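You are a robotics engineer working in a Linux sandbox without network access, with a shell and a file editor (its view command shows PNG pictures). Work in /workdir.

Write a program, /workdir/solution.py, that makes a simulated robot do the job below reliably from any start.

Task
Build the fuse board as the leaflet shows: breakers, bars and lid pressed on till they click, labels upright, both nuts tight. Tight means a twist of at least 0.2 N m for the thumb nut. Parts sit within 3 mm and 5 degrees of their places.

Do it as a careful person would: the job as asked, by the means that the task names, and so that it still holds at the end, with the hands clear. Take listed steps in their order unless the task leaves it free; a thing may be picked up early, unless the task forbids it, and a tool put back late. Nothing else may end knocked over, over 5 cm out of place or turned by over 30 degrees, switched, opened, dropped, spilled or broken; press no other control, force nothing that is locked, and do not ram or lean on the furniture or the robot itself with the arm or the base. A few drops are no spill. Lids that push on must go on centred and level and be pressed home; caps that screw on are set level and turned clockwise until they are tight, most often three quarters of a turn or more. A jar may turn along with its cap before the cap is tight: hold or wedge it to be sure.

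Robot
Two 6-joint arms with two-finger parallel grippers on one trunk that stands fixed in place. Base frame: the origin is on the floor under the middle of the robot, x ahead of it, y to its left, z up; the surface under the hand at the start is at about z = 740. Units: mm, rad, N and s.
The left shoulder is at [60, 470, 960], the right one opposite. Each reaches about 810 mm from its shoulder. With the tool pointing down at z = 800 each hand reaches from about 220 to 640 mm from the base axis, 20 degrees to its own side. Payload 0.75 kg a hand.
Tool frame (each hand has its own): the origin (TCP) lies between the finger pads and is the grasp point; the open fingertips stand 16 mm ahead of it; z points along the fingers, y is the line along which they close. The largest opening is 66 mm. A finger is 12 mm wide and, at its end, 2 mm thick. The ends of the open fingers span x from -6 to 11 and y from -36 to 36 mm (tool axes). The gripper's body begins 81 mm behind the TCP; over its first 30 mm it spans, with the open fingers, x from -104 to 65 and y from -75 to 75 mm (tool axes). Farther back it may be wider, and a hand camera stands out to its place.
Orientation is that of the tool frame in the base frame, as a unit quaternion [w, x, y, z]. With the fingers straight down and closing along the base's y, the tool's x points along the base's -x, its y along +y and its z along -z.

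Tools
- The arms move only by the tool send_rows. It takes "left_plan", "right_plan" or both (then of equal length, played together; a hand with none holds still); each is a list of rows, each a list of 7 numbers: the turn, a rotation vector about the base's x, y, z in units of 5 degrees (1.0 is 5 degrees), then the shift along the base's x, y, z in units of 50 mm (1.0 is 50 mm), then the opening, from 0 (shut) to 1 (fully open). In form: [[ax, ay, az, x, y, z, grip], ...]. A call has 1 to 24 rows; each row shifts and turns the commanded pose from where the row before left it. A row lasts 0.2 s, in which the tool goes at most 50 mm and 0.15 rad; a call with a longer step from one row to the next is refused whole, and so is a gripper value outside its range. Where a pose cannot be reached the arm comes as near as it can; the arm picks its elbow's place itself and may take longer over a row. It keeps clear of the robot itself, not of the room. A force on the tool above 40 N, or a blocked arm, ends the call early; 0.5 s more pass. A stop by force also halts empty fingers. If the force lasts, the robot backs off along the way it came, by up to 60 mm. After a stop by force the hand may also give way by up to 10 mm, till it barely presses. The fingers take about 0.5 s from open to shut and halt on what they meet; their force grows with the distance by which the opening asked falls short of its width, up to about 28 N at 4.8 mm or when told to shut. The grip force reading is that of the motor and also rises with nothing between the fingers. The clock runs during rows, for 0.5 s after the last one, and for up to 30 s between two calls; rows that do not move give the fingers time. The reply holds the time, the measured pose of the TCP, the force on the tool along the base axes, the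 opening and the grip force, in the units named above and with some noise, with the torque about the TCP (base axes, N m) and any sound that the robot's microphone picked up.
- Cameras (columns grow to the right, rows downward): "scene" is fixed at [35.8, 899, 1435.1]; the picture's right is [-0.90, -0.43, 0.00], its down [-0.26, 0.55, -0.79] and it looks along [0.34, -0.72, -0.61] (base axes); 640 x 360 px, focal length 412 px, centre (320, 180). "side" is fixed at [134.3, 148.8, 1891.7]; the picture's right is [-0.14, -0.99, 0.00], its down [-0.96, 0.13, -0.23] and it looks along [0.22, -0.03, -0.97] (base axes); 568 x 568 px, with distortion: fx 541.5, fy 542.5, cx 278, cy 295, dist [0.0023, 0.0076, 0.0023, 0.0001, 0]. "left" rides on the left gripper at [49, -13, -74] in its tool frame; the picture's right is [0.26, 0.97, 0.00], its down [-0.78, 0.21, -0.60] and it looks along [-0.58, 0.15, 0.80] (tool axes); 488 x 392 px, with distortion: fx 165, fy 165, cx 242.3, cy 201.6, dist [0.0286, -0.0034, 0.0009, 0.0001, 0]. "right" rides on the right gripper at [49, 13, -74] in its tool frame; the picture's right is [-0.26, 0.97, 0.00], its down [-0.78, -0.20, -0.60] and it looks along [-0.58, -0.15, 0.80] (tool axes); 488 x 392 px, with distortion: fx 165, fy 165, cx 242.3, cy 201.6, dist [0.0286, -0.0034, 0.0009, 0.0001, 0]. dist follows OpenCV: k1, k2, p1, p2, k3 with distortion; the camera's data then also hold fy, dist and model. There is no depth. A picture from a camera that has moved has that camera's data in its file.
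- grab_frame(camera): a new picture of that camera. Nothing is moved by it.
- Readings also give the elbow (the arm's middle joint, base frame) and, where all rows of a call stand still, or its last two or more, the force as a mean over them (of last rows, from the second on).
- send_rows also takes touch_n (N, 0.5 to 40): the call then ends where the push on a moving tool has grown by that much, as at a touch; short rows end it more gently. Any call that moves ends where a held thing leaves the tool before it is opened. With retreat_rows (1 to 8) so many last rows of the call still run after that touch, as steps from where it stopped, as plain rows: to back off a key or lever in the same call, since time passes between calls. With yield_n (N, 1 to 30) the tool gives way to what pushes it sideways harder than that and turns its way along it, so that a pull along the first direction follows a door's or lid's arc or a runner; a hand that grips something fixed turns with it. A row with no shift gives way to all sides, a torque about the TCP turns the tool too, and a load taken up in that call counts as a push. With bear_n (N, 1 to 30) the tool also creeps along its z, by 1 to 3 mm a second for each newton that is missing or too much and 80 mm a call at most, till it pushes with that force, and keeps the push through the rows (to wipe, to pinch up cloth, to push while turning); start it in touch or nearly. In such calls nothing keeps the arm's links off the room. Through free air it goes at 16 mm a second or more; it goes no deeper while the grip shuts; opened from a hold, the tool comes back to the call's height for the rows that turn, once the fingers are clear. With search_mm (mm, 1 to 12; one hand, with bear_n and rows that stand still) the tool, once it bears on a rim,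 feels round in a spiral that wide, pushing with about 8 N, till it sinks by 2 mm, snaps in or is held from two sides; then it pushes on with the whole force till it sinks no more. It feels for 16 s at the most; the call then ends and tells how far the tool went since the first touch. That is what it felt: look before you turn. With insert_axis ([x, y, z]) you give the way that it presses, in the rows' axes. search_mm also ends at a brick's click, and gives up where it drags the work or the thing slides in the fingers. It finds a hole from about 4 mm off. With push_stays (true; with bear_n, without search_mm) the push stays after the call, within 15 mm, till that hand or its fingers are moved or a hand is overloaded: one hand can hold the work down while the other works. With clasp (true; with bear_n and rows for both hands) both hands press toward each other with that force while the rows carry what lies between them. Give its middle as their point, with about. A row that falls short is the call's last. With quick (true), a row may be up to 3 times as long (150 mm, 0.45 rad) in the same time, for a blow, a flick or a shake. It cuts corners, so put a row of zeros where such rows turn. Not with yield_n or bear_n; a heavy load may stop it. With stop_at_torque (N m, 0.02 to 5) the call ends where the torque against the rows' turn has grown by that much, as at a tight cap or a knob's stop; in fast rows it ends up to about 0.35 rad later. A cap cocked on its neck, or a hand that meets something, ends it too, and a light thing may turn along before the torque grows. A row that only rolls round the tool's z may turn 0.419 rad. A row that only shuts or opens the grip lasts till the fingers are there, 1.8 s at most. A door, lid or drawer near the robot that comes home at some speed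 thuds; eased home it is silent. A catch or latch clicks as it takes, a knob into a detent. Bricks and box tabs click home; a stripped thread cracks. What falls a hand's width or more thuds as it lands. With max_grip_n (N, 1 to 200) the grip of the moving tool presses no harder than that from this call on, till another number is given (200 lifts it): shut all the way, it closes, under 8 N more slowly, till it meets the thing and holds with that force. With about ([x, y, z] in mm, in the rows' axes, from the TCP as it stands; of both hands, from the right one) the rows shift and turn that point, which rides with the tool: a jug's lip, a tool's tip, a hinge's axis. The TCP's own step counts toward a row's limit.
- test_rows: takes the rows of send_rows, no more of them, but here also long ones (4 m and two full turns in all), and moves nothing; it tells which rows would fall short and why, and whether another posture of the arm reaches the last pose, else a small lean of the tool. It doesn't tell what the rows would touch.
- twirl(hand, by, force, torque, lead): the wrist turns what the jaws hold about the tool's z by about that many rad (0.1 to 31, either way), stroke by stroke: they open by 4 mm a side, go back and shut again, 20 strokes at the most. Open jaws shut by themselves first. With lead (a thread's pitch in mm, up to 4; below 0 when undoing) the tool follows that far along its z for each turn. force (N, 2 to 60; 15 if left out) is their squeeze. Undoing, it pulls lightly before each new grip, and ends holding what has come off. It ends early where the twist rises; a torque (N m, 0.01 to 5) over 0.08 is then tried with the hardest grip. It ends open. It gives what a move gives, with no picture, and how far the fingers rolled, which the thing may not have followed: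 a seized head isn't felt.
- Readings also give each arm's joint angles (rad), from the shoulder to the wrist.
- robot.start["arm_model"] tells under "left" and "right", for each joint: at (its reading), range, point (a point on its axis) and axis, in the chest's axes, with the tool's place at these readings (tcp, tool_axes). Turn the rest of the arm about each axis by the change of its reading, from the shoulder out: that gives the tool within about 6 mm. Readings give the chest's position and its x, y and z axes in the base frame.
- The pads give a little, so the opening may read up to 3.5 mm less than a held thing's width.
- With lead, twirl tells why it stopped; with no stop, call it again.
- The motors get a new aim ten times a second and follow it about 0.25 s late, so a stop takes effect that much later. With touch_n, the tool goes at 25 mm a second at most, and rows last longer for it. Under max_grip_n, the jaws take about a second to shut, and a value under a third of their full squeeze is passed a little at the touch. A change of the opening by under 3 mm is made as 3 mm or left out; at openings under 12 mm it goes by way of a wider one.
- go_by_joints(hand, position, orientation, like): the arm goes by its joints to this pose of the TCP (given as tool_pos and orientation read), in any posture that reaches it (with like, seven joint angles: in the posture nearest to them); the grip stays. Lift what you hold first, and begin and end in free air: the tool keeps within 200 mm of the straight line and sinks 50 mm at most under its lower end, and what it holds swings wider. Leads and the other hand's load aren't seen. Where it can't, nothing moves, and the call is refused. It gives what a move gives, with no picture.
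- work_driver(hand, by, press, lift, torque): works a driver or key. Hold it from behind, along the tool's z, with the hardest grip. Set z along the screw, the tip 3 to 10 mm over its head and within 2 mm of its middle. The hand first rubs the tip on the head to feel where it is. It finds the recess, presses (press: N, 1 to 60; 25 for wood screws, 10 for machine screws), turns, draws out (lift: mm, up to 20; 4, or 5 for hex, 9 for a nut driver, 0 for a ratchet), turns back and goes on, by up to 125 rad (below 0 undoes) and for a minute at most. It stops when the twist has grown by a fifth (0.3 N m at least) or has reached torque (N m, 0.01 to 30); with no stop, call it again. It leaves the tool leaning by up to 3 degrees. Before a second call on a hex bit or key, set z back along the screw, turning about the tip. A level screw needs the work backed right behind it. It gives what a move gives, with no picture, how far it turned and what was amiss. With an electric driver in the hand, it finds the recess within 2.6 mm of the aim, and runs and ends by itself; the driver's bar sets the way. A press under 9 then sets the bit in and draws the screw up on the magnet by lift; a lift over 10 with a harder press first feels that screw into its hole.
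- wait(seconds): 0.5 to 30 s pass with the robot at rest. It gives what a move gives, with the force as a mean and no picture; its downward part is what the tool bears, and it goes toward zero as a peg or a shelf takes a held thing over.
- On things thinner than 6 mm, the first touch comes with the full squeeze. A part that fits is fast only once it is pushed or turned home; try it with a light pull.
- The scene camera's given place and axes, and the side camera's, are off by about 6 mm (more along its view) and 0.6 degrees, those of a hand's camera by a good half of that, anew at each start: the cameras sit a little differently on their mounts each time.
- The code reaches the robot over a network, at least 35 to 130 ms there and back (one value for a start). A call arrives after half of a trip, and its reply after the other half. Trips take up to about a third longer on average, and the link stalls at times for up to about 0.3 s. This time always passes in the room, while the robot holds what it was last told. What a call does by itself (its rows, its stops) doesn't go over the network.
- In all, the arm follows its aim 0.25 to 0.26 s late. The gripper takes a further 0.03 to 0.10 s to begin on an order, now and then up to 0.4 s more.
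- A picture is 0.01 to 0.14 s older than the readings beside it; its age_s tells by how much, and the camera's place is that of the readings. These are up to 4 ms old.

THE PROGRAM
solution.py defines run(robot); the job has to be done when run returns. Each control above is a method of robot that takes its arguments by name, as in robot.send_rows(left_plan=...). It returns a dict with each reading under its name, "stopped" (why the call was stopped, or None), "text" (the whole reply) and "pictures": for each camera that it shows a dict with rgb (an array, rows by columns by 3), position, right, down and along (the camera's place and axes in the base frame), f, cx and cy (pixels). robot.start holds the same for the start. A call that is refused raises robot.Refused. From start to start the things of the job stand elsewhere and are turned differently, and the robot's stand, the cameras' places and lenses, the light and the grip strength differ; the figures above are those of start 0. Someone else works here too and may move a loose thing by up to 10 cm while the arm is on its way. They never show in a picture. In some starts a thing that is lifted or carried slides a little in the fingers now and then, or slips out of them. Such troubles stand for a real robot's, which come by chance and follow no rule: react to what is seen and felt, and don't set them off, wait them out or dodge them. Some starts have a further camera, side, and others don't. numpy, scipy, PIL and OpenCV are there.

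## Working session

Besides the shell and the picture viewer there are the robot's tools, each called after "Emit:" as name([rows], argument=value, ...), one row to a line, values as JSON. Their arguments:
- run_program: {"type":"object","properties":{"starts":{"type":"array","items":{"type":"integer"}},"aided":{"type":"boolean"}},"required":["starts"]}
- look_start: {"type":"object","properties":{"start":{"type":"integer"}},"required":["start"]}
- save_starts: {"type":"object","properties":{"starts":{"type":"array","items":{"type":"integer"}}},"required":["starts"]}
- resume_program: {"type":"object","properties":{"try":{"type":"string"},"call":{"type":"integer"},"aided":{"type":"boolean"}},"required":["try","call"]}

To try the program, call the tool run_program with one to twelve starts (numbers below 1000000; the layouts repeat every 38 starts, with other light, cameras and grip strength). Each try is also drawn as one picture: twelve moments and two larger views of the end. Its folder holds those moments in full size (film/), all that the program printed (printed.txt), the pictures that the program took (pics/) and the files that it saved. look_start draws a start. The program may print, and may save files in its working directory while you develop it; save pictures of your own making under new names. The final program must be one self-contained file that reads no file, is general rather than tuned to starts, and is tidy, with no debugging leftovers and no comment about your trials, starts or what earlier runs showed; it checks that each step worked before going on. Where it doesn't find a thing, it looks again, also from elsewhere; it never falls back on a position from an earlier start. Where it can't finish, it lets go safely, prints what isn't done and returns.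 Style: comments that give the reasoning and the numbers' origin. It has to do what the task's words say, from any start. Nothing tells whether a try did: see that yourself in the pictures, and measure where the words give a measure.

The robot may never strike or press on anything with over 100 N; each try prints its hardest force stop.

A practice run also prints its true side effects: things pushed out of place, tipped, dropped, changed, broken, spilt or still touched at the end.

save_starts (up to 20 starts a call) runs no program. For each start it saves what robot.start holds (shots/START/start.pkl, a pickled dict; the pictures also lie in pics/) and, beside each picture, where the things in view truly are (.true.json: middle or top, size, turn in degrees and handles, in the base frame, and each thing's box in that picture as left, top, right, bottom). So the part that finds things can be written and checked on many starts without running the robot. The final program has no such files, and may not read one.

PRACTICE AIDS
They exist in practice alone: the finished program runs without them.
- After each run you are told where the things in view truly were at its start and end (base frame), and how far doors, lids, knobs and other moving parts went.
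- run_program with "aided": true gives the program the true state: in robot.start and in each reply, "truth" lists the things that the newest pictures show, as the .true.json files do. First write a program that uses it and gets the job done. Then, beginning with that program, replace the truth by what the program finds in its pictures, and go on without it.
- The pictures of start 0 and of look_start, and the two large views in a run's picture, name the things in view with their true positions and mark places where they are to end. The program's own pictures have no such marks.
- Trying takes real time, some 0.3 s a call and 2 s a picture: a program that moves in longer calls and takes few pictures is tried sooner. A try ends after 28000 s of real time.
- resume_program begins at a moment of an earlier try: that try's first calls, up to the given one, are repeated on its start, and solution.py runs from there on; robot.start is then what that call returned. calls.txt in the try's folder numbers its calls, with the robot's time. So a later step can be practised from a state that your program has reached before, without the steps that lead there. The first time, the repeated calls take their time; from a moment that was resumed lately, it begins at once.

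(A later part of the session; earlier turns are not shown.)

```bash
cd /workdir; sed -n 420,780p src/70_job.py
```

```text
                return
            unknown = [part for part in scene.lost if part not in sought and self.way_to(goal)[0] < -10]
            at_edge = [part for part in scene.beside_mat if part.middle[0] < MAT[0][0] + 30 and len(part.failed) < 4]
            try:
                if unknown:
                    sought.append(unknown[0])
                    self.retrieve(unknown[0])
                elif not self.set_aside(at_edge, self.housing.middle) and not self.slide(handle, goal):
                    return
            except Trouble as trouble:
                print(f'mat: {trouble}')
                self.recover()

    # ------------------------------------------------------------ seating

    def push(self, arm, T, forces=PUSHES):
        """Presses down at T, ever harder, till it clicks, the hand has slid past it or the arm can do no more."""
        self.touched(arm)
        for force in forces:
            height = (arm.tool.T - T)[2, 3]
            if self.clicked or height < -4 or arm.load > 33 or arm.aim[1] >= SHOULDER_END:
                break
            arm.press(shifted(T, Z * height), force)

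    def insert(self, arm, seat, room):
        """Brings the held part into its seat, rim by rim, and lets it go."""
        part = arm.hand.held
        fit, module = FITS[part.kind], part.kind in MODULES

        def off():
            return (part.T - seat.T)[:3, 3]

        def at(height, shift=0):
            # To turn the wrist for an error that moves no corner by 0.6 mm would do more harm than good.
            near = norm(gap(part.T, seat.T)[3:]) * part.shape.radius < 0.6
            return pose((part if near else seat).T[:3, :3], seat.T[:3, 3] + Z * height + shift) @ inv(part.local)

        def check():
            view = self.check_hold(arm)
            T, body = at(fit.loose), RADII > 10
            if not arm.reaches(T) or room.headroom(place(T, balls_at(arm.hand.opening)[body]), RADII[body] - 3, 0) < 0:
                raise Trouble(f'the {part.kind} has turned in the fingers')
            return view

        def line_up():
            """Comes over the seat, as high as the arm reaches. Returns where the way down begins."""
            aside = MODULE_ASIDE * module
            height = next((h for h in range(fit.over, int(fit.rims[0][0]) + 18, -4) if arm.reaches(at(h, 1.5 * aside))),
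                          fit.rims[0][0] + 18)
            arm.travel(at(height, 1.5 * aside), self.sky)
            view = check()
            # Should the light mislead, the grommet is turned back, since it has to look darker each time.
            if part.kind == 'grommet' and groove_shade(view, part) < 0.99 - 0.15 * part.upsets:
                part.local, part.upsets = part.local @ overturned('grommet'), part.upsets + 1
                raise Trouble('the grommet is upside down')
            return at(height - 8, aside)

        def dip(start, entry, shift):
            arm.line(start, at(entry + 10, shift), speed=12)
            check()
            arm.line(at(entry + 5, shift), speed=4)
            if norm((off() - shift)[:2]) > 1.1:
                arm.line(at(entry + 3, shift), speed=4)
            arm.line(at(entry + 1, shift), at(max(entry - 10, 2 if module else -1), shift), speed=4, touch=True)

        def sink():
            """The rest of the way from below the last rim. Tells whether the part may be let go."""
            if off()[2] > 9 and not module:
                arm.line(at(off()[2] - 4), at(-1), speed=6, touch=True)
            if module and not -1.5 < off()[1] < 2.5:
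                return False
            # The comb is held off its middle, so it is pressed in later, as is what overloaded the arm before.
            if fit.clicks and part.kind != 'comb' and off()[2] < 10 and not overloaded:
                self.push(arm, at(0, lead))
            elif off()[2] > 2:
                arm.press(shifted(at(0), Z * off()[2]), 5)
            # A module that goes down without a click has slid out of its slot, and would slide so again.
            if module and not self.clicked and off()[2] < 1.5 and abs(off()[1]) > 1.2:
                lead[1] -= 0.6 * off()[1]
                return False
            if part.shape.radius > 25 and not self.clicked:
                # With one end caught, a long part turns in the fingers, which then go down as if it were in.
                self.touched(arm)
                check()
            return off()[2] < max(fit.loose + 1.5, 6.5 * module, 5) and norm(gap(part.T, seat.T)[3:5]) * part.shape.radius < 2.5

        # The arm is too soft to slide a part about on a rim, so one that catches is lifted and tried again.
        rims, aim, lead, misses, overloaded = [], np.zeros(3), np.zeros(3), 0, False
        while not self.clicked:
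            if misses > 13:
                raise Trouble(f'the {part.kind} does not go into its seat')
            try:
                if rims:
                    start = shifted(arm.tool.T, Z * max(rims[0][0] + 8 - off()[2], 1))
                else:
                    rims, start = list(fit.rims), line_up()
                (entry, inside), shift = rims[0], aim + MODULE_ASIDE * (len(rims) > 1)
                dip(start, entry, shift)
                # Heights are known only to a millimetre or two, so the bound gives a little with every miss.
                if off()[2] < inside + 0.2 * misses:
                    if len(rims) > 1:
                        rims, aim = rims[1:], np.zeros(3)
                        continue
                    if sink():
                        break
                # A caught part slides a little. The next try starts half that way back, and further out on a spiral.
                spiral = spin(2, 2.4 * misses) @ X * 0.45 * np.sqrt(misses + 1)
                aim, misses = spiral + np.clip(shift - off(), -3, 3) * (0.5, 0.5, 0), misses + 1
                # It may also have turned between the pads, and has so for sure if it stands well over the rim.
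                misses += 3 * (off()[2] > entry + 5)
                self.belief.loosen(part, spreads(0, (0, 100 / part.shape.radius, 0)), PADS)
            except Stop:
                rims, misses, overloaded = [], misses + 5, True
            self.touched(arm)
        self.release(arm, room, PLAY + 1)

    def thumb(self, part):
        """Presses a part that lies in its seat with the shut fingertips. Returns the arm that did it."""
        top = (4, 0, NOSE_TOP) if part.kind in MODULES else (0, 0, 2 * part.shape.middle[2])
        planner = Planner(self.scene)
        name, T = planner.pointing(place(part.T, top) + Z * 5, FINGERTIP, 0, 0, rise=30, pushing=2)
        arm, grasp = self.use(name), inv(part.T) @ shifted(T, -Z * 5)
        arm.travel(arm.above(T, planner.room, 20), self.sky, 0)
        self.look(arm)
        with contextlib.suppress(Stop):
            arm.line(shifted(part.T @ grasp, Z * 12), part.T @ grasp, speed=7, touch=True)
            self.push(arm, shifted(part.T @ grasp, -Z * 5), PUSHES if FITS[part.kind].clicks else PUSHES[:1])
            arm.press(arm.tool.T, 0, rows=2, rest=0)
        arm.line(arm.above(arm.tool.T, planner.room, HOVER), speed=16)
        self.belief.loosen(part, spreads((0.5, 0.5, 3), 2))
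        return arm

    def look_into(self, part, seat):
        """Looks aslant whether a part that is missed is in its seat after all: from above, its top may glare."""
        view = self.look(self.view_aslant(place(seat.T, part.shape.middle))).view
        search, before = self.search(view, [part]), self.belief.memory()
        T = shifted(seat.T, Z * FITS[part.kind].loose)
        gain, area, _, _ = search.judge(Thing(part.kind, T))
        if gain < max(0.25 * area, CLEAR_GAIN) or not search.take(part, [T], 0.5):
            self.belief.recall(before)

    def lies_in(self, arm, part, seat):
        """Looks whether a part that was let go is over its seat and below the rim."""
        fit, nut, left_at = FITS[part.kind], part.kind == 'nut', misfit(part, seat)[1]
        guesses = [shifted(seat.T, Z * fit.loose)] + [seat.T @ overturned('nut')] * nut
        self.confirm(part, self.look(self.view_aslant(part.middle, arm.name) if nut else arm), *guesses)
        if part.local is None or misfit(part, seat)[0] > 10:
            self.look_into(part, seat)
        if part.local is None:
            raise Trouble(f'the {part.kind} is not to be seen at its seat')
        if nut and misfit(part, seat)[1] < 1.5:
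            # Only on its head does a nut slide all the way down the stud.
            part.local = guesses[1]
        elif not nut and max(left_at, misfit(part, seat)[1]) > 1:
            # A picture from above tells little of heights.
            self.belief.loosen(part, spreads((0, 0, 1.5), 0))
            self.look(self.view_aslant(part.middle, arm.name))
        across, up, turn = misfit(part, seat)
        return across < 4.5 and turn < 14 and up < fit.rims[-1][1] + 1.5

    def wring(self, arm, nut, poses, pause):
        """Turns a nut through some poses, 5 degrees apart, and counts the signs running that it is tight: a twist
        of 0.12 N m more than on the free nut, one of 0.24 more, and pads that roll aside on it. Returns the new ones."""
        start, signs = place(arm.tool.T, PADS), nut.signs
        # A tight nut may roll out of the pads, which ends the move.
        nut.signs += 1
        # A push helps the thread to catch, and later keeps the hand from lifting the housing.
        force, speed = -Z * (4 if nut.turns < 1.5 else 2.5), 44 if poses[0, 2, 2] < -0.99 else 34
        arm.follow(arm.tool.joints(poses), speed, pause, opening=0, force=force, touch=True)
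        if abs(arm.hand.opening - NUT_WIDTH) > 3:
            raise Trouble('the fingers have lost the nut')
        twist, rolled = arm.twist - np.median(nut.torques), norm((place(arm.tool.T, PADS) - start)[:2]) > 3
        new = sum(map(int, (twist > 0.12, twist > 0.24, rolled and not pause)))
        # Near the end, a turn without a sign only shows that the pads have slipped.
        nut.signs = signs + new if new or signs > 1 and nut.turns > NUT_TURNS - 0.2 else 0
        nut.torques.append(arm.twist)
        nut.local = shifted(nut.local, -Z * PITCH * len(poses) / 72 * (nut.turns < NUT_TURNS))
        nut.turns += len(poses) / 72
        return new

    def bout(self, arm, nut, stroke):
        """Turns a nut by about two turns, stroke by stroke, or till it goes hard."""
        begun = nut.turns
        while True:
            poses = stroke()
            late = nut.signs or nut.turns + len(poses) / 72 > NUT_TURNS - 0.5
            if late:
                arm.jaws(0)
                if abs(arm.hand.opening - NUT_WIDTH) > 3:
                    raise Trouble('the fingers missed the nut')
            # Near the end it goes by 25 degrees at a time, and after each sign the fingers take a fresh hold.
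            for piece in np.array_split(np.arange(1, len(poses)), (len(poses) - 1) // 5 if late else 1):
                if self.wring(arm, nut, poses[piece], 0 if late else 2):
                    break
            if goes_hard(nut) or nut.turns > begun + 1.9:
                return
            arm.follow(arm.tool.joints(stroke()[piece[-1]::-1]), 44, pause=2, rest=0, opening=NUT_OPENING)

    def screw(self, nut, seat):
        """Turns a nut down on its stud, with a look before each bout. Tells whether it is tight."""
        planner = Planner(self.scene, nut)
        name, poses = planner.strokes(seat.T)
        arm, poses = self.use(name), inv(seat.T) @ poses

        def stroke():
            return shifted(seat.T @ poses, Z * np.clip(misfit(nut, seat)[1], 0, 8))

        while not goes_hard(nut) and nut.turns < NUT_TURNS + 1.5:
            arm.travel(arm.above(stroke()[0], planner.room, 25), self.sky, NUT_OPENING)
            self.touched(arm)
            self.belief.loosen(nut, spreads((0.3, 0.3, 0.3), 0))
            self.look(arm)
            arm.line(shifted(stroke()[0], Z * 15), speed=12)
            arm.settle(stroke()[0])
            try:
                self.bout(arm, nut, stroke)
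            finally:
                self.withdraw(arm, NUT_OPENING, planner.room)
        hard, nut.signs = goes_hard(nut), 0
        if hard and nut.turns > NUT_TURNS - 0.7:
            return True
        # The count and the twist disagree, so its height decides. If it stays down however far the hand turns,
        # then weak pads slip on it.
        self.belief.loosen(nut, spreads((0, 0, 4), 0))
        self.look(self.view_aslant(nut.middle, name))
        up = misfit(nut, seat)[1]
        nut.turns, nut.downs = NUT_TURNS - max(up, 0) / PITCH, nut.downs + (up < 1.5)
        if up > 6 and not hard:
            # It has not caught the thread.
            nut.local, nut.parent, nut.turns = nut.T, self.scene.bench, None
            self.belief.admit(nut, spreads(2, 3))
        return up < 1.5 and (hard or nut.downs > 1)

    def still_on(self, nut):
        """Looks whether a nut that has given trouble is still on its stud."""
        if self.search(self.look(self.view_aslant(nut.middle)).view, [nut]).judge(nut)[0] < -CLEAR_GAIN:
            nut.lose()
            nut.parent, nut.turns = self.scene.bench, None
        return nut.turns is not None

    def finish(self, arm, part, seat):
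        """Checks a part that was let go at its seat, and does what is left to do. Tells whether it is home."""
        for presses in range(3):
            if self.clicked or not self.lies_in(arm, part, seat):
                return self.clicked
            across, up, turn = misfit(part, seat)
            if part.kind == 'nut':
                # From now on it is only turned: to pull at it would lift the housing.
                part.local, part.parent, part.turns = shifted(seat.local, Z * 7.5), self.housing, 0
                self.belief.admit(part, spreads((0.3, 0.3, 1), 0.5))
                return self.screw(part, seat)
            down = up < (1.8 if part.kind == 'grommet' else 2.5) and turn < min(5, 3 / part.shape.radius / DEG)
            if down and not FITS[part.kind].clicks:
                return True
            # What a press has not helped is taken out again. The cover is open where the thumb would press.
            if presses == (2 if FITS[part.kind].clicks and not down else 1) or part.kind in ('cover', 'sleeve'):
                break
            arm = self.thumb(part)
        if part.kind == 'grommet' and 1.8 < up < 5:
            # Its groove is 3 mm deep, so it stands on its head.
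            part.local = part.T @ overturned('grommet')
        return False

    # ------------------------------------------------------------ the steps

    def plan(self, parts, seat):
        fit = FITS[parts[0].kind]
        for skews in SKEWS:
            leg = min((Planner(self.scene, part).first_leg(shifted(seat.T, Z * fit.loose), fit.over, fit.clicks, skews)
                       for part in parts), key=lambda leg: leg.cost)
            if np.isfinite(leg.cost):
                break
        return leg

    def candidates(self, kind, seat):
        """The part that was begun with, or else all of its kind that aren't built in; sought if none is known."""
        parts = [self.in_hand] if self.in_hand else [p for p in self.scene.parts if p.kind == kind and p.seat is None]
        if self.chances and parts[0].local is None:
            # It may have dropped into its seat.
            self.look_into(parts[0], seat)
        if all(part.local is None for part in parts):
            self.retrieve(parts[0])
        return [part for part in parts if part.local is not None]

    def advance(self, parts, seat):
        """Takes one of some like parts one leg further. Tells whether it is then home."""
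        if parts[0].turns is not None:
            return self.still_on(parts[0]) and self.screw(parts[0], seat)
        if self.chances and misfit(parts[0], seat)[0] < 10:
            # It was left at its seat when something went wrong, and may only need a press.
            chances, self.chances = self.chances, self.chances - 1
            home = self.finish(self.view_of(parts[0].middle, chances * 2), parts[0], seat)
            self.chances = 0
            return home
        leg = self.plan(parts, seat)
        if not np.isfinite(leg.cost):
            self.make_room(leg.part, seat)
            return False
        part = self.in_hand = leg.part
        if not leg.last:
            self.carry(leg)
            return False
        arm, room = self.pick(leg)
        seat = Frame(nearest_alike(part.kind, seat.local, inv(self.housing.T) @ leg.goal), self.housing)
        self.chances = 2
        self.insert(arm, seat, room)
        home, self.chances = self.finish(arm, part, seat), 0
        return home

    def mount(self, kind, seat):
        """One step of the leaflet. Tells whether it is done."""
        self.in_hand, self.chances = None, 0
        for arm in self.arms.values():
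            arm.clicks = 0
        for _ in range(16):
            try:
                parts = self.candidates(kind, seat)
                if not parts:
                    print(f'No {kind} is to be seen.')
                    break
                home = self.advance(parts, seat)
            except Trouble as trouble:
                print(f'{kind}: {trouble}')
                self.recover()
                home = self.clicked
            if home:
                part = self.in_hand
                part.local, part.parent, part.seat = seat.local, self.housing, seat
                self.belief.admit(part, spreads((0.5, 1, 0.5), 0.5))
                print(f'The {kind} {part.report(self.clicked)}.')
                return True
        return False

    def build(self):
        left, scene = list(SEATS), self.scene
        try:
            self.survey()
            x, y, z = home = inv(scene.base.T)[:3, 3]
            aside = 0 if abs(y) < NEAR_Y / 4 else np.sign(y) * max(abs(y), NEAR_Y)
            self.move_mat(self.housing, np.array([min(x, NEAR_X), aside, z]))
            while left and self.mount(left[0][0], Frame(left[0][1], self.housing)):
                left.pop(0)
            # The mat goes back where it was, by a fin of the cover if that is on.
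            self.move_mat(next((thing for thing in scene.built if thing.kind == 'cover'), self.housing), home)
        except Trouble as trouble:
            print(trouble)
        for arm in self.arms.values():
            self.let_go(arm)
            with contextlib.suppress(Trouble):
                self.park(arm)
        print('Not done: ' + ', '.join(kind for kind, _ in left) if left else 'The fuse board is built.')


def run(robot):
    Job(robot).build()
```

```bash
cd /workdir; cat src/50_motion.py; cat src/45_scene.py
```

```text
# ---------------------------------------------------------------- moving an arm

# A joint trails its command by this much (rad) for friction, whichever way it last went.
FRICTION = np.array([2.8, 21, 7, 2.6, 4, 3.9]) * 1e-3
# The joints' stiffness in N m / rad, from how the force reading grows as the command goes beyond a touch.
STIFFNESS = np.array([190, 330, 280, 95, 46, 13])
# The shoulder's range ends just beyond this.
SHOULDER_END = 1.215


class Trouble(Exception):
    """Something went otherwise than planned; the step in hand is looked at afresh."""


class Stop(Trouble):
    """The robot has ended a move for the force that it felt."""


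def eased(path, lengths):
    """Rows along a path whose legs take so many rows each at full speed. The first and last go at half speed."""
    way = np.r_[0, np.cumsum(lengths + 1e-9)]
    steps = np.ones(int(np.ceil(way[-1] + 0.9)))
    steps[[0, -1]] = 0.5
    marks = np.cumsum(steps) / steps.sum() * way[-1]
    return np.stack([np.interp(marks, way, column) for column in path.T], 1)


class Arm:
    """Drives one hand. The commands lead the wanted joint angles by what sag and friction will take off them."""

    def __init__(self, robot, scene, name):
        self.robot, self.scene, self.name = robot, scene, name
        self.hand, self.tool = scene.hands[name], scene.hands[name].tool
        self.way, self.bias, self.grip, self.clicks = np.zeros(6), np.zeros(6), 1.0, 0
        self.in_step, self.free = False, False
        self.note(robot.start)
        self.aim = self.tool.q + self.sag(self.tool.q)

    def note(self, reply):
        # The tool's pose is read more finely than the joints are.
        rough = read_joints(reply, self.name)
        self.tool.q = np.clip(self.tool.solve(read_pose(reply, self.name)), rough - 0.02, rough + 0.02)
        self.reply, self.hand.opening = reply, reply[self.name + '_opening']
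        self.clicks += bool(re.search('heard.*snap', reply['text']))

    def call(self, control, **arguments):
        try:
            self.note(getattr(self.robot, control)(**arguments))
        except self.robot.Refused as refusal:
            raise Trouble(f'{control} was refused: {refusal}')

    def sag(self, q):
        """What the arm's weight takes off each joint, as measured: in mrad, by levers in units of 100 mm."""
        T, axes, points = self.tool.chain(q)
        lever = lambda joint, point: np.cross(point - points[joint], -Z) @ axes[joint] / 100
        elbow, wrist, tip = points[2], points[3], T[:3, 3]
        return 1e-3 * np.array([0, -31.9 - 11 * lever(1, elbow) + 5.3 * lever(1, wrist), 11.8 - 5.8 * lever(2, wrist),
                                -4 * lever(3, tip), -0.5 - 3.1 * lever(4, tip), 1])

    def sync(self):
        """Rows only add to the command, which is unknown at the start and after a stop; this sets it outright."""
        T = self.tool.chain(self.aim)[0]
        x, y, z, w = Rotation.from_matrix(T[:3, :3]).as_quat()
        self.call('go_by_joints', hand=self.name, position=T[:3, 3].tolist(), orientation=[w, x, y, z],
                  like=np.insert(self.aim, 2, 0).tolist())
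        self.in_step = True

    def send(self, aims, opening=None):
        """Plays commanded joint angles, one a row."""
        T = self.tool.chain(np.vstack([self.aim, aims]))[0]
        rows = np.c_[turn_of(T[1:, :3, :3] @ T[:-1, :3, :3].swapaxes(1, 2)) / (5 * DEG),
                     np.diff(T[:, :3, 3], axis=0) / 50,
                     np.full(len(aims), self.grip if opening is None else min(opening / OPEN, 1))]
        for first in range(0, len(rows), 24):
            part = rows[first:first + 24]
            quick = bool(norm(part[:, :3], axis=1).max() * 5 * DEG > 0.148)
            self.call('send_rows', **{self.name + '_plan': part.tolist()}, quick=quick)
            self.aim, self.grip = aims[first + len(part) - 1], part[-1, 6]
            if self.reply['stopped'] or 'out of reach' in self.reply['text']:
                self.aim, self.in_step = self.tool.q + self.sag(self.tool.q), False
                why = self.reply['stopped'] or 'out of reach'
                raise (Stop if 'force' in why else Trouble)(f'the {self.name} arm fell short: {why}')

    def follow(self, path, speed=42, pause=0, rest=1, opening=None, force=np.zeros(3), touch=False):
        """Takes the joints along a path of readings, at speed mm a row, with some still rows before and after.
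        Unless the hand may touch something, it learns from where they come to rest."""
        start, path = self.tool.q, np.vstack([self.tool.q, path])
        T = self.tool.chain(path)[0]
        turns = norm(turn_of(T[1:, :3, :3] @ T[:-1, :3, :3].swapaxes(1, 2)), axis=1)
        shifts, tilts = (norm(np.diff(T[:, :3, k], axis=0), axis=1) for k in (3, 2))
        # Turns count as so many mm a rad. The light last joint may go fastest.
        lengths = shifts, 350 * tilts, 165 * turns, np.abs(np.diff(path, axis=0) * (260, 260, 260, 200, 200, 150)).max(1)
        wanted = eased(path, np.max(lengths, 0) / speed)
        # What the last command had beyond the model is kept in the joints that go on the same way.
        aims, way, lead = [], self.way, self.aim - start - self.sag(start) - self.bias - FRICTION * self.way
        lead, self.free = np.clip(lead, -0.008, 0.008) * self.free, False
        for q, step in zip(wanted, np.diff(wanted, axis=0, prepend=[start])):
            self.way = np.clip(self.way + step / 0.001, -1, 1)
            lead = lead * np.where(np.abs(step) > 0.0005, 0.8, 1) * (np.abs(self.way + way) > 0.5)
            aims.append(q + self.sag(q) + self.bias + FRICTION * self.way + lead + self.strain(q, force))
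        self.send(self.within_limits(np.array([self.aim] * pause + aims + aims[-1:] * rest)), opening)
        self.free = self.in_step and not touch
        if self.free:
            gone = np.minimum(np.abs(self.tool.q - start) / 0.004, 1) * np.abs(self.way)
            self.bias += 0.1 * gone * np.clip(wanted[-1] + lead - self.tool.q, -0.006, 0.006) - 0.01 * self.bias

    def within_limits(self, aims):
        """Halves rows that would go further than a row may: 50 mm, and 0.45 rad if it is quick."""
        aims[:, 1] = np.minimum(aims[:, 1], SHOULDER_END)
        for _ in range(5):
            T = self.tool.chain(np.vstack([self.aim, aims]))[0]
            steps = np.array([gap(a, b) for a, b in zip(T, T[1:])])
            long = np.flatnonzero((norm(steps[:, :3], axis=1) > 49.5) | (norm(steps[:, 3:], axis=1) > 0.44))
            if not len(long):
                return aims
            aims = np.insert(aims, long, (np.vstack([self.aim, aims])[long] + aims[long]) / 2, 0)
        raise Trouble(f'the {self.name} arm has no smooth way there')

    def straight(self, A, B):
        """Joint readings along the straight way from one true pose to another."""
        step = gap(A, B)
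        count = int(max(norm(step[:3]) / 6, norm(step[3:]) / 0.04)) + 1
        return self.tool.joints(nudged(A, np.outer(np.arange(1, count + 1) / count, step)))

    def reaches(self, T):
        """Whether a pose is nearly within the limits, or at least no further beyond them than the hand is now."""
        return self.tool.margin(self.tool.joints(T)) > min(-0.12, self.tool.margin(self.tool.q) - 0.02)

    def line(self, *stops, speed=20, **options):
        path = np.vstack([self.straight(A, B) for A, B in zip([self.tool.T, *stops], stops)])
        if not self.reaches(stops[-1]) or np.abs(np.diff(path, axis=0)).max(initial=0) > 1:
            raise Trouble(f'the {self.name} arm can not reach there')
        self.follow(path, speed, **options)

    def settle(self, T):
        """Goes straight to T, and once more if friction has left the hand over 2 mm off."""
        self.line(T, speed=10)
        if norm(gap(self.tool.T, T)[:3]) > 2:
            self.line(T, speed=10)

    def outline(self):
        """Balls round the open hand and what it holds, in the tool's frame."""
        held = self.hand.held
        if held is None:
            return balls_at(OPEN), RADII
        skin = place(held.local, held.shape.skin)
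        return np.vstack([balls_at(self.hand.opening), skin]), np.r_[RADII, np.zeros(len(skin), int)]

    def above(self, T, room, least, way=Z):
        """The first pose over T, by least mm or more, with room all round; or the last that the arm reaches."""
        heights = np.arange(0, 160, 5)
        poses, (points, radii) = shifted(T, np.outer(heights, way)), self.outline()
        enough = (room.headroom(place(poses, points), radii, 10) > 5) & (heights >= least)
        beyond = self.tool.margin(self.tool.joints(poses[1:])) < -0.06
        return poses[(enough | np.r_[beyond, True]).argmax()]

    def travel(self, T, sky, opening=None):
        """Goes straight up, across by the joints, and straight down to T. The shoulder lifts it over what is high."""
        if not self.reaches(T):
            raise Trouble(f'the {self.name} arm can not reach there')
        if not self.in_step:
            self.line(self.above(self.tool.T, sky, 0))
            self.sync()
        start, (points, radii) = self.tool.T, self.outline()
        ends = np.array([self.above(start, sky, 0), self.above(T, sky, 0)])
        way, lifts = np.linspace(*self.tool.joints(ends), 25), np.outer(np.arange(0, 0.5, 0.025), np.eye(6)[1])
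        poses = self.tool.at(way[:, None] - lifts).reshape(-1, 4, 4)
        needed = lifts[np.minimum(sky.headroom(place(poses, points), radii, 10), 3).reshape(25, -1).argmax(1)]
        needed = (needed - 0.03 * np.abs(np.arange(25) - np.arange(25)[:, None])[..., None]).max(1)
        way[1:-1] -= needed[1:-1]
        self.follow(np.vstack([self.straight(start, ends[0]), way, self.straight(ends[1], T)]),
                    34 if self.hand.held else 44, opening=opening)
        # Friction alone seldom leaves the hand this far off: the command may not be what it is thought to be.
        if norm(gap(self.tool.T, T)[:3]) > 6:
            self.bias /= 2
            with contextlib.suppress(Trouble):
                self.sync()

    def strain(self, q, force):
        """By how much the commands must lead the joints for the pads to push with a force."""
        T, axes, points = self.tool.chain(q)
        return dot(np.array(axes), np.cross(place(T, PADS) - points, force)) / 1000 / STIFFNESS

    def press(self, T, force, rows=3, rest=1):
        """Pushes straight down at pose T. A command that merely lay lower would also push sideways, and slide."""
        q, self.free = self.tool.joints(T), False
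        self.way = np.clip((self.tool.joints(shifted(T, -Z * 3)) - q) / 0.001, -1, 1) * (force > 0)
        aim = q + self.sag(q) + self.bias + FRICTION * self.way + self.strain(q, -Z * force)
        self.send(self.within_limits(np.vstack([np.linspace(self.aim, aim, rows + 1)[1:]] + [aim] * rest)))

    @property
    def load(self):
        return norm(self.reply[self.name + '_contact_force'])

    @property
    def twist(self):
        """The torque on the hand against a turn that is clockwise from above."""
        return self.reply[self.name + '_wrist_torque'][2]

    def jaws(self, opening):
        self.send(np.tile(self.aim, (2, 1)), opening)

    def look(self):
        picture = self.robot.grab_frame(camera=self.name)['pictures'][self.name]
        return self.scene.see(self.hand, picture)


# ---------------------------------------------------------------- the scene

def first_gain(picture):
    """A guess at the gains that take out a camera's colour cast: the palest things in view are white."""
    pixels = np.asarray(picture['rgb'], float)[::3, ::3].reshape(-1, 3)
    pale = pixels.min(1)
    return RGB[COLOUR['white']] / np.median(pixels[pale >= np.percentile(pale, 96)], 0)


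class Hand:
    """What is known of one hand: its pose, the place of its camera, its opening and what it holds."""

    def __init__(self, name, scene, start):
        self.name, self.tool = name, Tool(1 if name == 'right' else -1, scene.base)
        self.mount = Frame(inv(read_pose(start, name)) @ camera_pose(start['pictures'][name]), self.tool)
        self.opening, self.held, self.gain, self.pictures, self.seen_at = OPEN, None, None, 0, np.zeros(6)
        # The joints read 1 to 3 degrees off; the camera sits some 3 mm and 0.3 degrees off its drawn place.
        scene.belief.admit(self.tool, np.repeat([2 * DEG, WANDER], 6))
        scene.belief.admit(self.mount, spreads((3, 2, 4), 0.35))

    def fingers(self):
        """Both blades, then the coarser parts of the gripper, which only serve to mask what they hide."""
        sides = [(side, pose(p=Y * side * self.opening / 2)) for side in (1, -1)]
        return ([Thing(('blade', side), T, self.tool, plain=False) for side, T in sides]
                + [Thing(('knuckle', side), T, self.tool, plain=False) for side, T in sides]
                + [Thing('palm', np.eye(4), self.tool, plain=False)])


class Part(Thing):
    """A part of the board. Its pose is None while it isn't found. It remembers the grasps that failed on it."""

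    def __init__(self, kind):
        super().__init__(kind)
        self.seat, self.last, self.failed = None, None, []
        # For a grommet: how often it was found upside down since it was last lost.
        self.upsets = 0
        # For a nut: its turns on the stud, the signs that it is tight, and how often it was seen to be down.
        self.turns, self.signs, self.downs = None, 0, 0
        # The twists that were read while it turned; the joints' friction alone makes about 0.1 N m.
        self.torques = [0.1]

    def report(self, clicked):
        if self.turns is None:
            return 'has clicked in' if clicked else 'is seen in its seat'
        return f'is down after {self.turns:.1f} turns, twisted by {max(self.torques) - np.median(self.torques):.2f} N m'

    def lose(self):
        self.last, self.local, self.upsets = self.last if self.local is None else self.middle, None, 0


class Scene:
    """All things in the mat's frame, whose origin lies under the middle of the housing."""

    def __init__(self, start):
        self.belief, self.bench = Belief(), Frame(np.eye(4))
        # The housing stands within the left arm's reach, on a level table whose top is at z = 740.
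        self.base = Frame(pose(p=(-560, -90, -748)))
        self.belief.admit(self.base, spreads((45, 65, 3), (0.1, 0.1, 0.5)))
        self.mat, self.table, self.housing = (Thing(k, np.eye(4), self.bench) for k in ('mat', 'table', 'housing'))
        self.belief.admit(self.housing, spreads((1, 1, 0.1), (0.02, 0.02, 0.2)))
        self.belief.admit(self.table, spreads(0.01, 0.001))
        self.fixed, self.parts = [self.mat, self.table, self.housing], [Part(kind) for kind, _ in SEATS]
        for part in self.parts:
            self.belief.admit(part, np.zeros(6))
        # The leaflet stands behind the housing. It is only kept clear of, as is the robot's own trunk.
        self.leaflet = Thing('leaflet', pose(p=(165, -25, 0)), self.bench)
        self.hazards = [self.leaflet, Thing('trunk', np.eye(4), self.base)]
        self.hands, self.surveyed = {name: Hand(name, self, start) for name in ('left', 'right')}, False

    @property
    def things(self):
        return self.fixed + [part for part in self.parts if part.local is not None]

    @property
    def loose(self):
        return [part for part in self.parts if part.local is not None and part.parent is self.bench]

    @property
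    def beside_mat(self):
        return [part for part in self.loose if self.mat.shape.outside((part.middle * (1, 1, 0) - 4 * Z)[None])[0] > 0]

    @property
    def lost(self):
        return [part for part in self.parts if part.local is None]

    @property
    def built(self):
        return self.fixed + [part for part in self.parts if part.seat is not None]

    def share(self, edges):
        """How much of the edges of what is built was found; where little of them shows, it counts as a half."""
        shown, matched = sum(edges.agreement(thing) for thing in self.built)
        return (matched + 40) / (shown + 80)

    def merit(self, edges, places):
        """How well a picture is explained, in points of edge. Those of loose parts, whose places are less sure,
        count less. To have the base or the housing far from their former places costs up to 100."""
        built, loose = (sum(edges.agreement(thing)[1] for thing in things) for things in (self.built, self.loose))
        jump = max(norm((frame.T - T)[:3, 3]) for frame, T in zip((self.base, self.housing), places))
        return built + 0.3 * loose - min(jump ** 2 / 2, 100) * self.surveyed

    # Three reasons for a picture to fit badly. Each adds to the doubt and returns the things to seek as one.

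    def arm_misjudged(self, hand):
        self.belief.loosen(hand.tool, np.repeat([0.7 * DEG, 0], 6))
        self.belief.loosen(hand.mount, spreads(0.5, 0.1))
        self.belief.loosen(self.base, spreads((4, 4, 1), (0.03, 0.03, 0.2)))
        return self.built

    def mat_slid(self, hand):
        self.belief.loosen(hand.tool, np.repeat([0, 0.003], 6))
        self.belief.loosen(self.housing, spreads((1, 1, 0), (0, 0, 0.4)))
        for frame in self.base, self.table:
            self.belief.loosen(frame, spreads((10, 10, 0), (0, 0, 1.5)), np.zeros(3))
        return [thing for thing in self.built if thing is not self.table]

    def housing_slid(self, hand):
        self.belief.loosen(hand.tool, np.repeat([0, 0.003], 6))
        self.belief.loosen(self.housing, spreads((8, 8, 1), (0.7, 0.5, 4)))
        return [thing for thing in self.built if thing not in (self.mat, self.table)]

    def register(self, view, sought):
        """Finds things that move as one in a picture, while they are still much in doubt. Tells how well."""
        belief, found = self.belief, []
        before = belief.memory()
        for attempt in range(4 if self.surveyed else 12):
            belief.recall(before)
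            # The cover passes for the housing in a blurred picture, so the search starts from several places.
            if attempt:
                belief.apply(dice.multivariate_normal(belief.moved, belief.P, check_valid='ignore'))
            for step in (0.8, 0.25):
                belief.seek(view, self.things, sought, step)
            found.append((self.share(belief.fit([view], self.things, self.built, 4)[0]), belief.memory()))
            if found[-1][0] > 0.56:
                break
        share, after = max(found, key=lambda entry: entry[0])
        belief.recall(after if share > 0.42 else before)
        return share

    def see(self, hand, picture):
        """Corrects the hand and all things that its picture shows. Returns the edges that were sought.
        The camera's place is reckoned from the tool's reading, by which the arm is also steered."""
        belief, tool = self.belief, hand.tool
        kept = 0.9 * np.exp(-norm(tool.q - hand.seen_at) / 0.5)
        belief.fade(tool, np.repeat([1, kept], 6), WANDER)
        tool.wander, hand.seen_at = tool.wander * kept, tool.q
        view = View(picture, hand.mount, first_gain(picture) if hand.gain is None else hand.gain, hand.fingers())
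        sought = self.things
        if hand.pictures == 0:
            belief.seek(view, [], view.riders[:2], 1.2)
            belief.fit([view], [], view.riders[:2], 3)
        if hand.pictures < 4 and hand.held is None:
            sought += view.riders[:2]
        if belief.doubt(hand.mount, self.bench, place(view.T, Z * 200)) > 6:
            self.register(view, self.built)
        before, places = belief.memory(), (self.base.T, self.housing.T)
        edges = belief.fit([view], self.things, sought)[0]
        share = self.share(edges)
        # With all in place, half of the edges or more are found; in the first pictures, from afar, fewer.
        if share < (0.45 if self.surveyed else 0.3):
            readings = [(self.merit(edges, places), belief.memory(), edges)]
            for reason in (self.mat_slid, self.housing_slid) if self.surveyed else (self.arm_misjudged,):
                belief.recall(before)
                if self.register(view, reason(hand)) > share + 0.11:
                    edges = belief.fit([view], self.things, sought)[0]
                    readings.append((self.merit(edges, places), belief.memory(), edges))
            _, after, edges = max(readings, key=lambda reading: reading[0])
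            belief.recall(after)
        if hand.pictures < 4:
            hand.gain = self.true_gain(view)
            view.balance(hand.gain)
        if hand.pictures < 2:
            # The first pictures are taken from afar, where a wrong edge is easily matched.
            self.arm_misjudged(hand)
        hand.pictures += 1
        return edges

    def true_gain(self, view):
        """The gains that give the mat its known colour, averaged with those of the pictures before."""
        grid, _, colour, tones = view.render(self.things, 8)
        mat = colour == COLOUR['mat']
        if mat.sum() < 100:
            return view.gain
        return np.sqrt(view.gain * np.median(tones[mat] / (view.read(grid, view.raw)[mat] + 0.5), 0))
```

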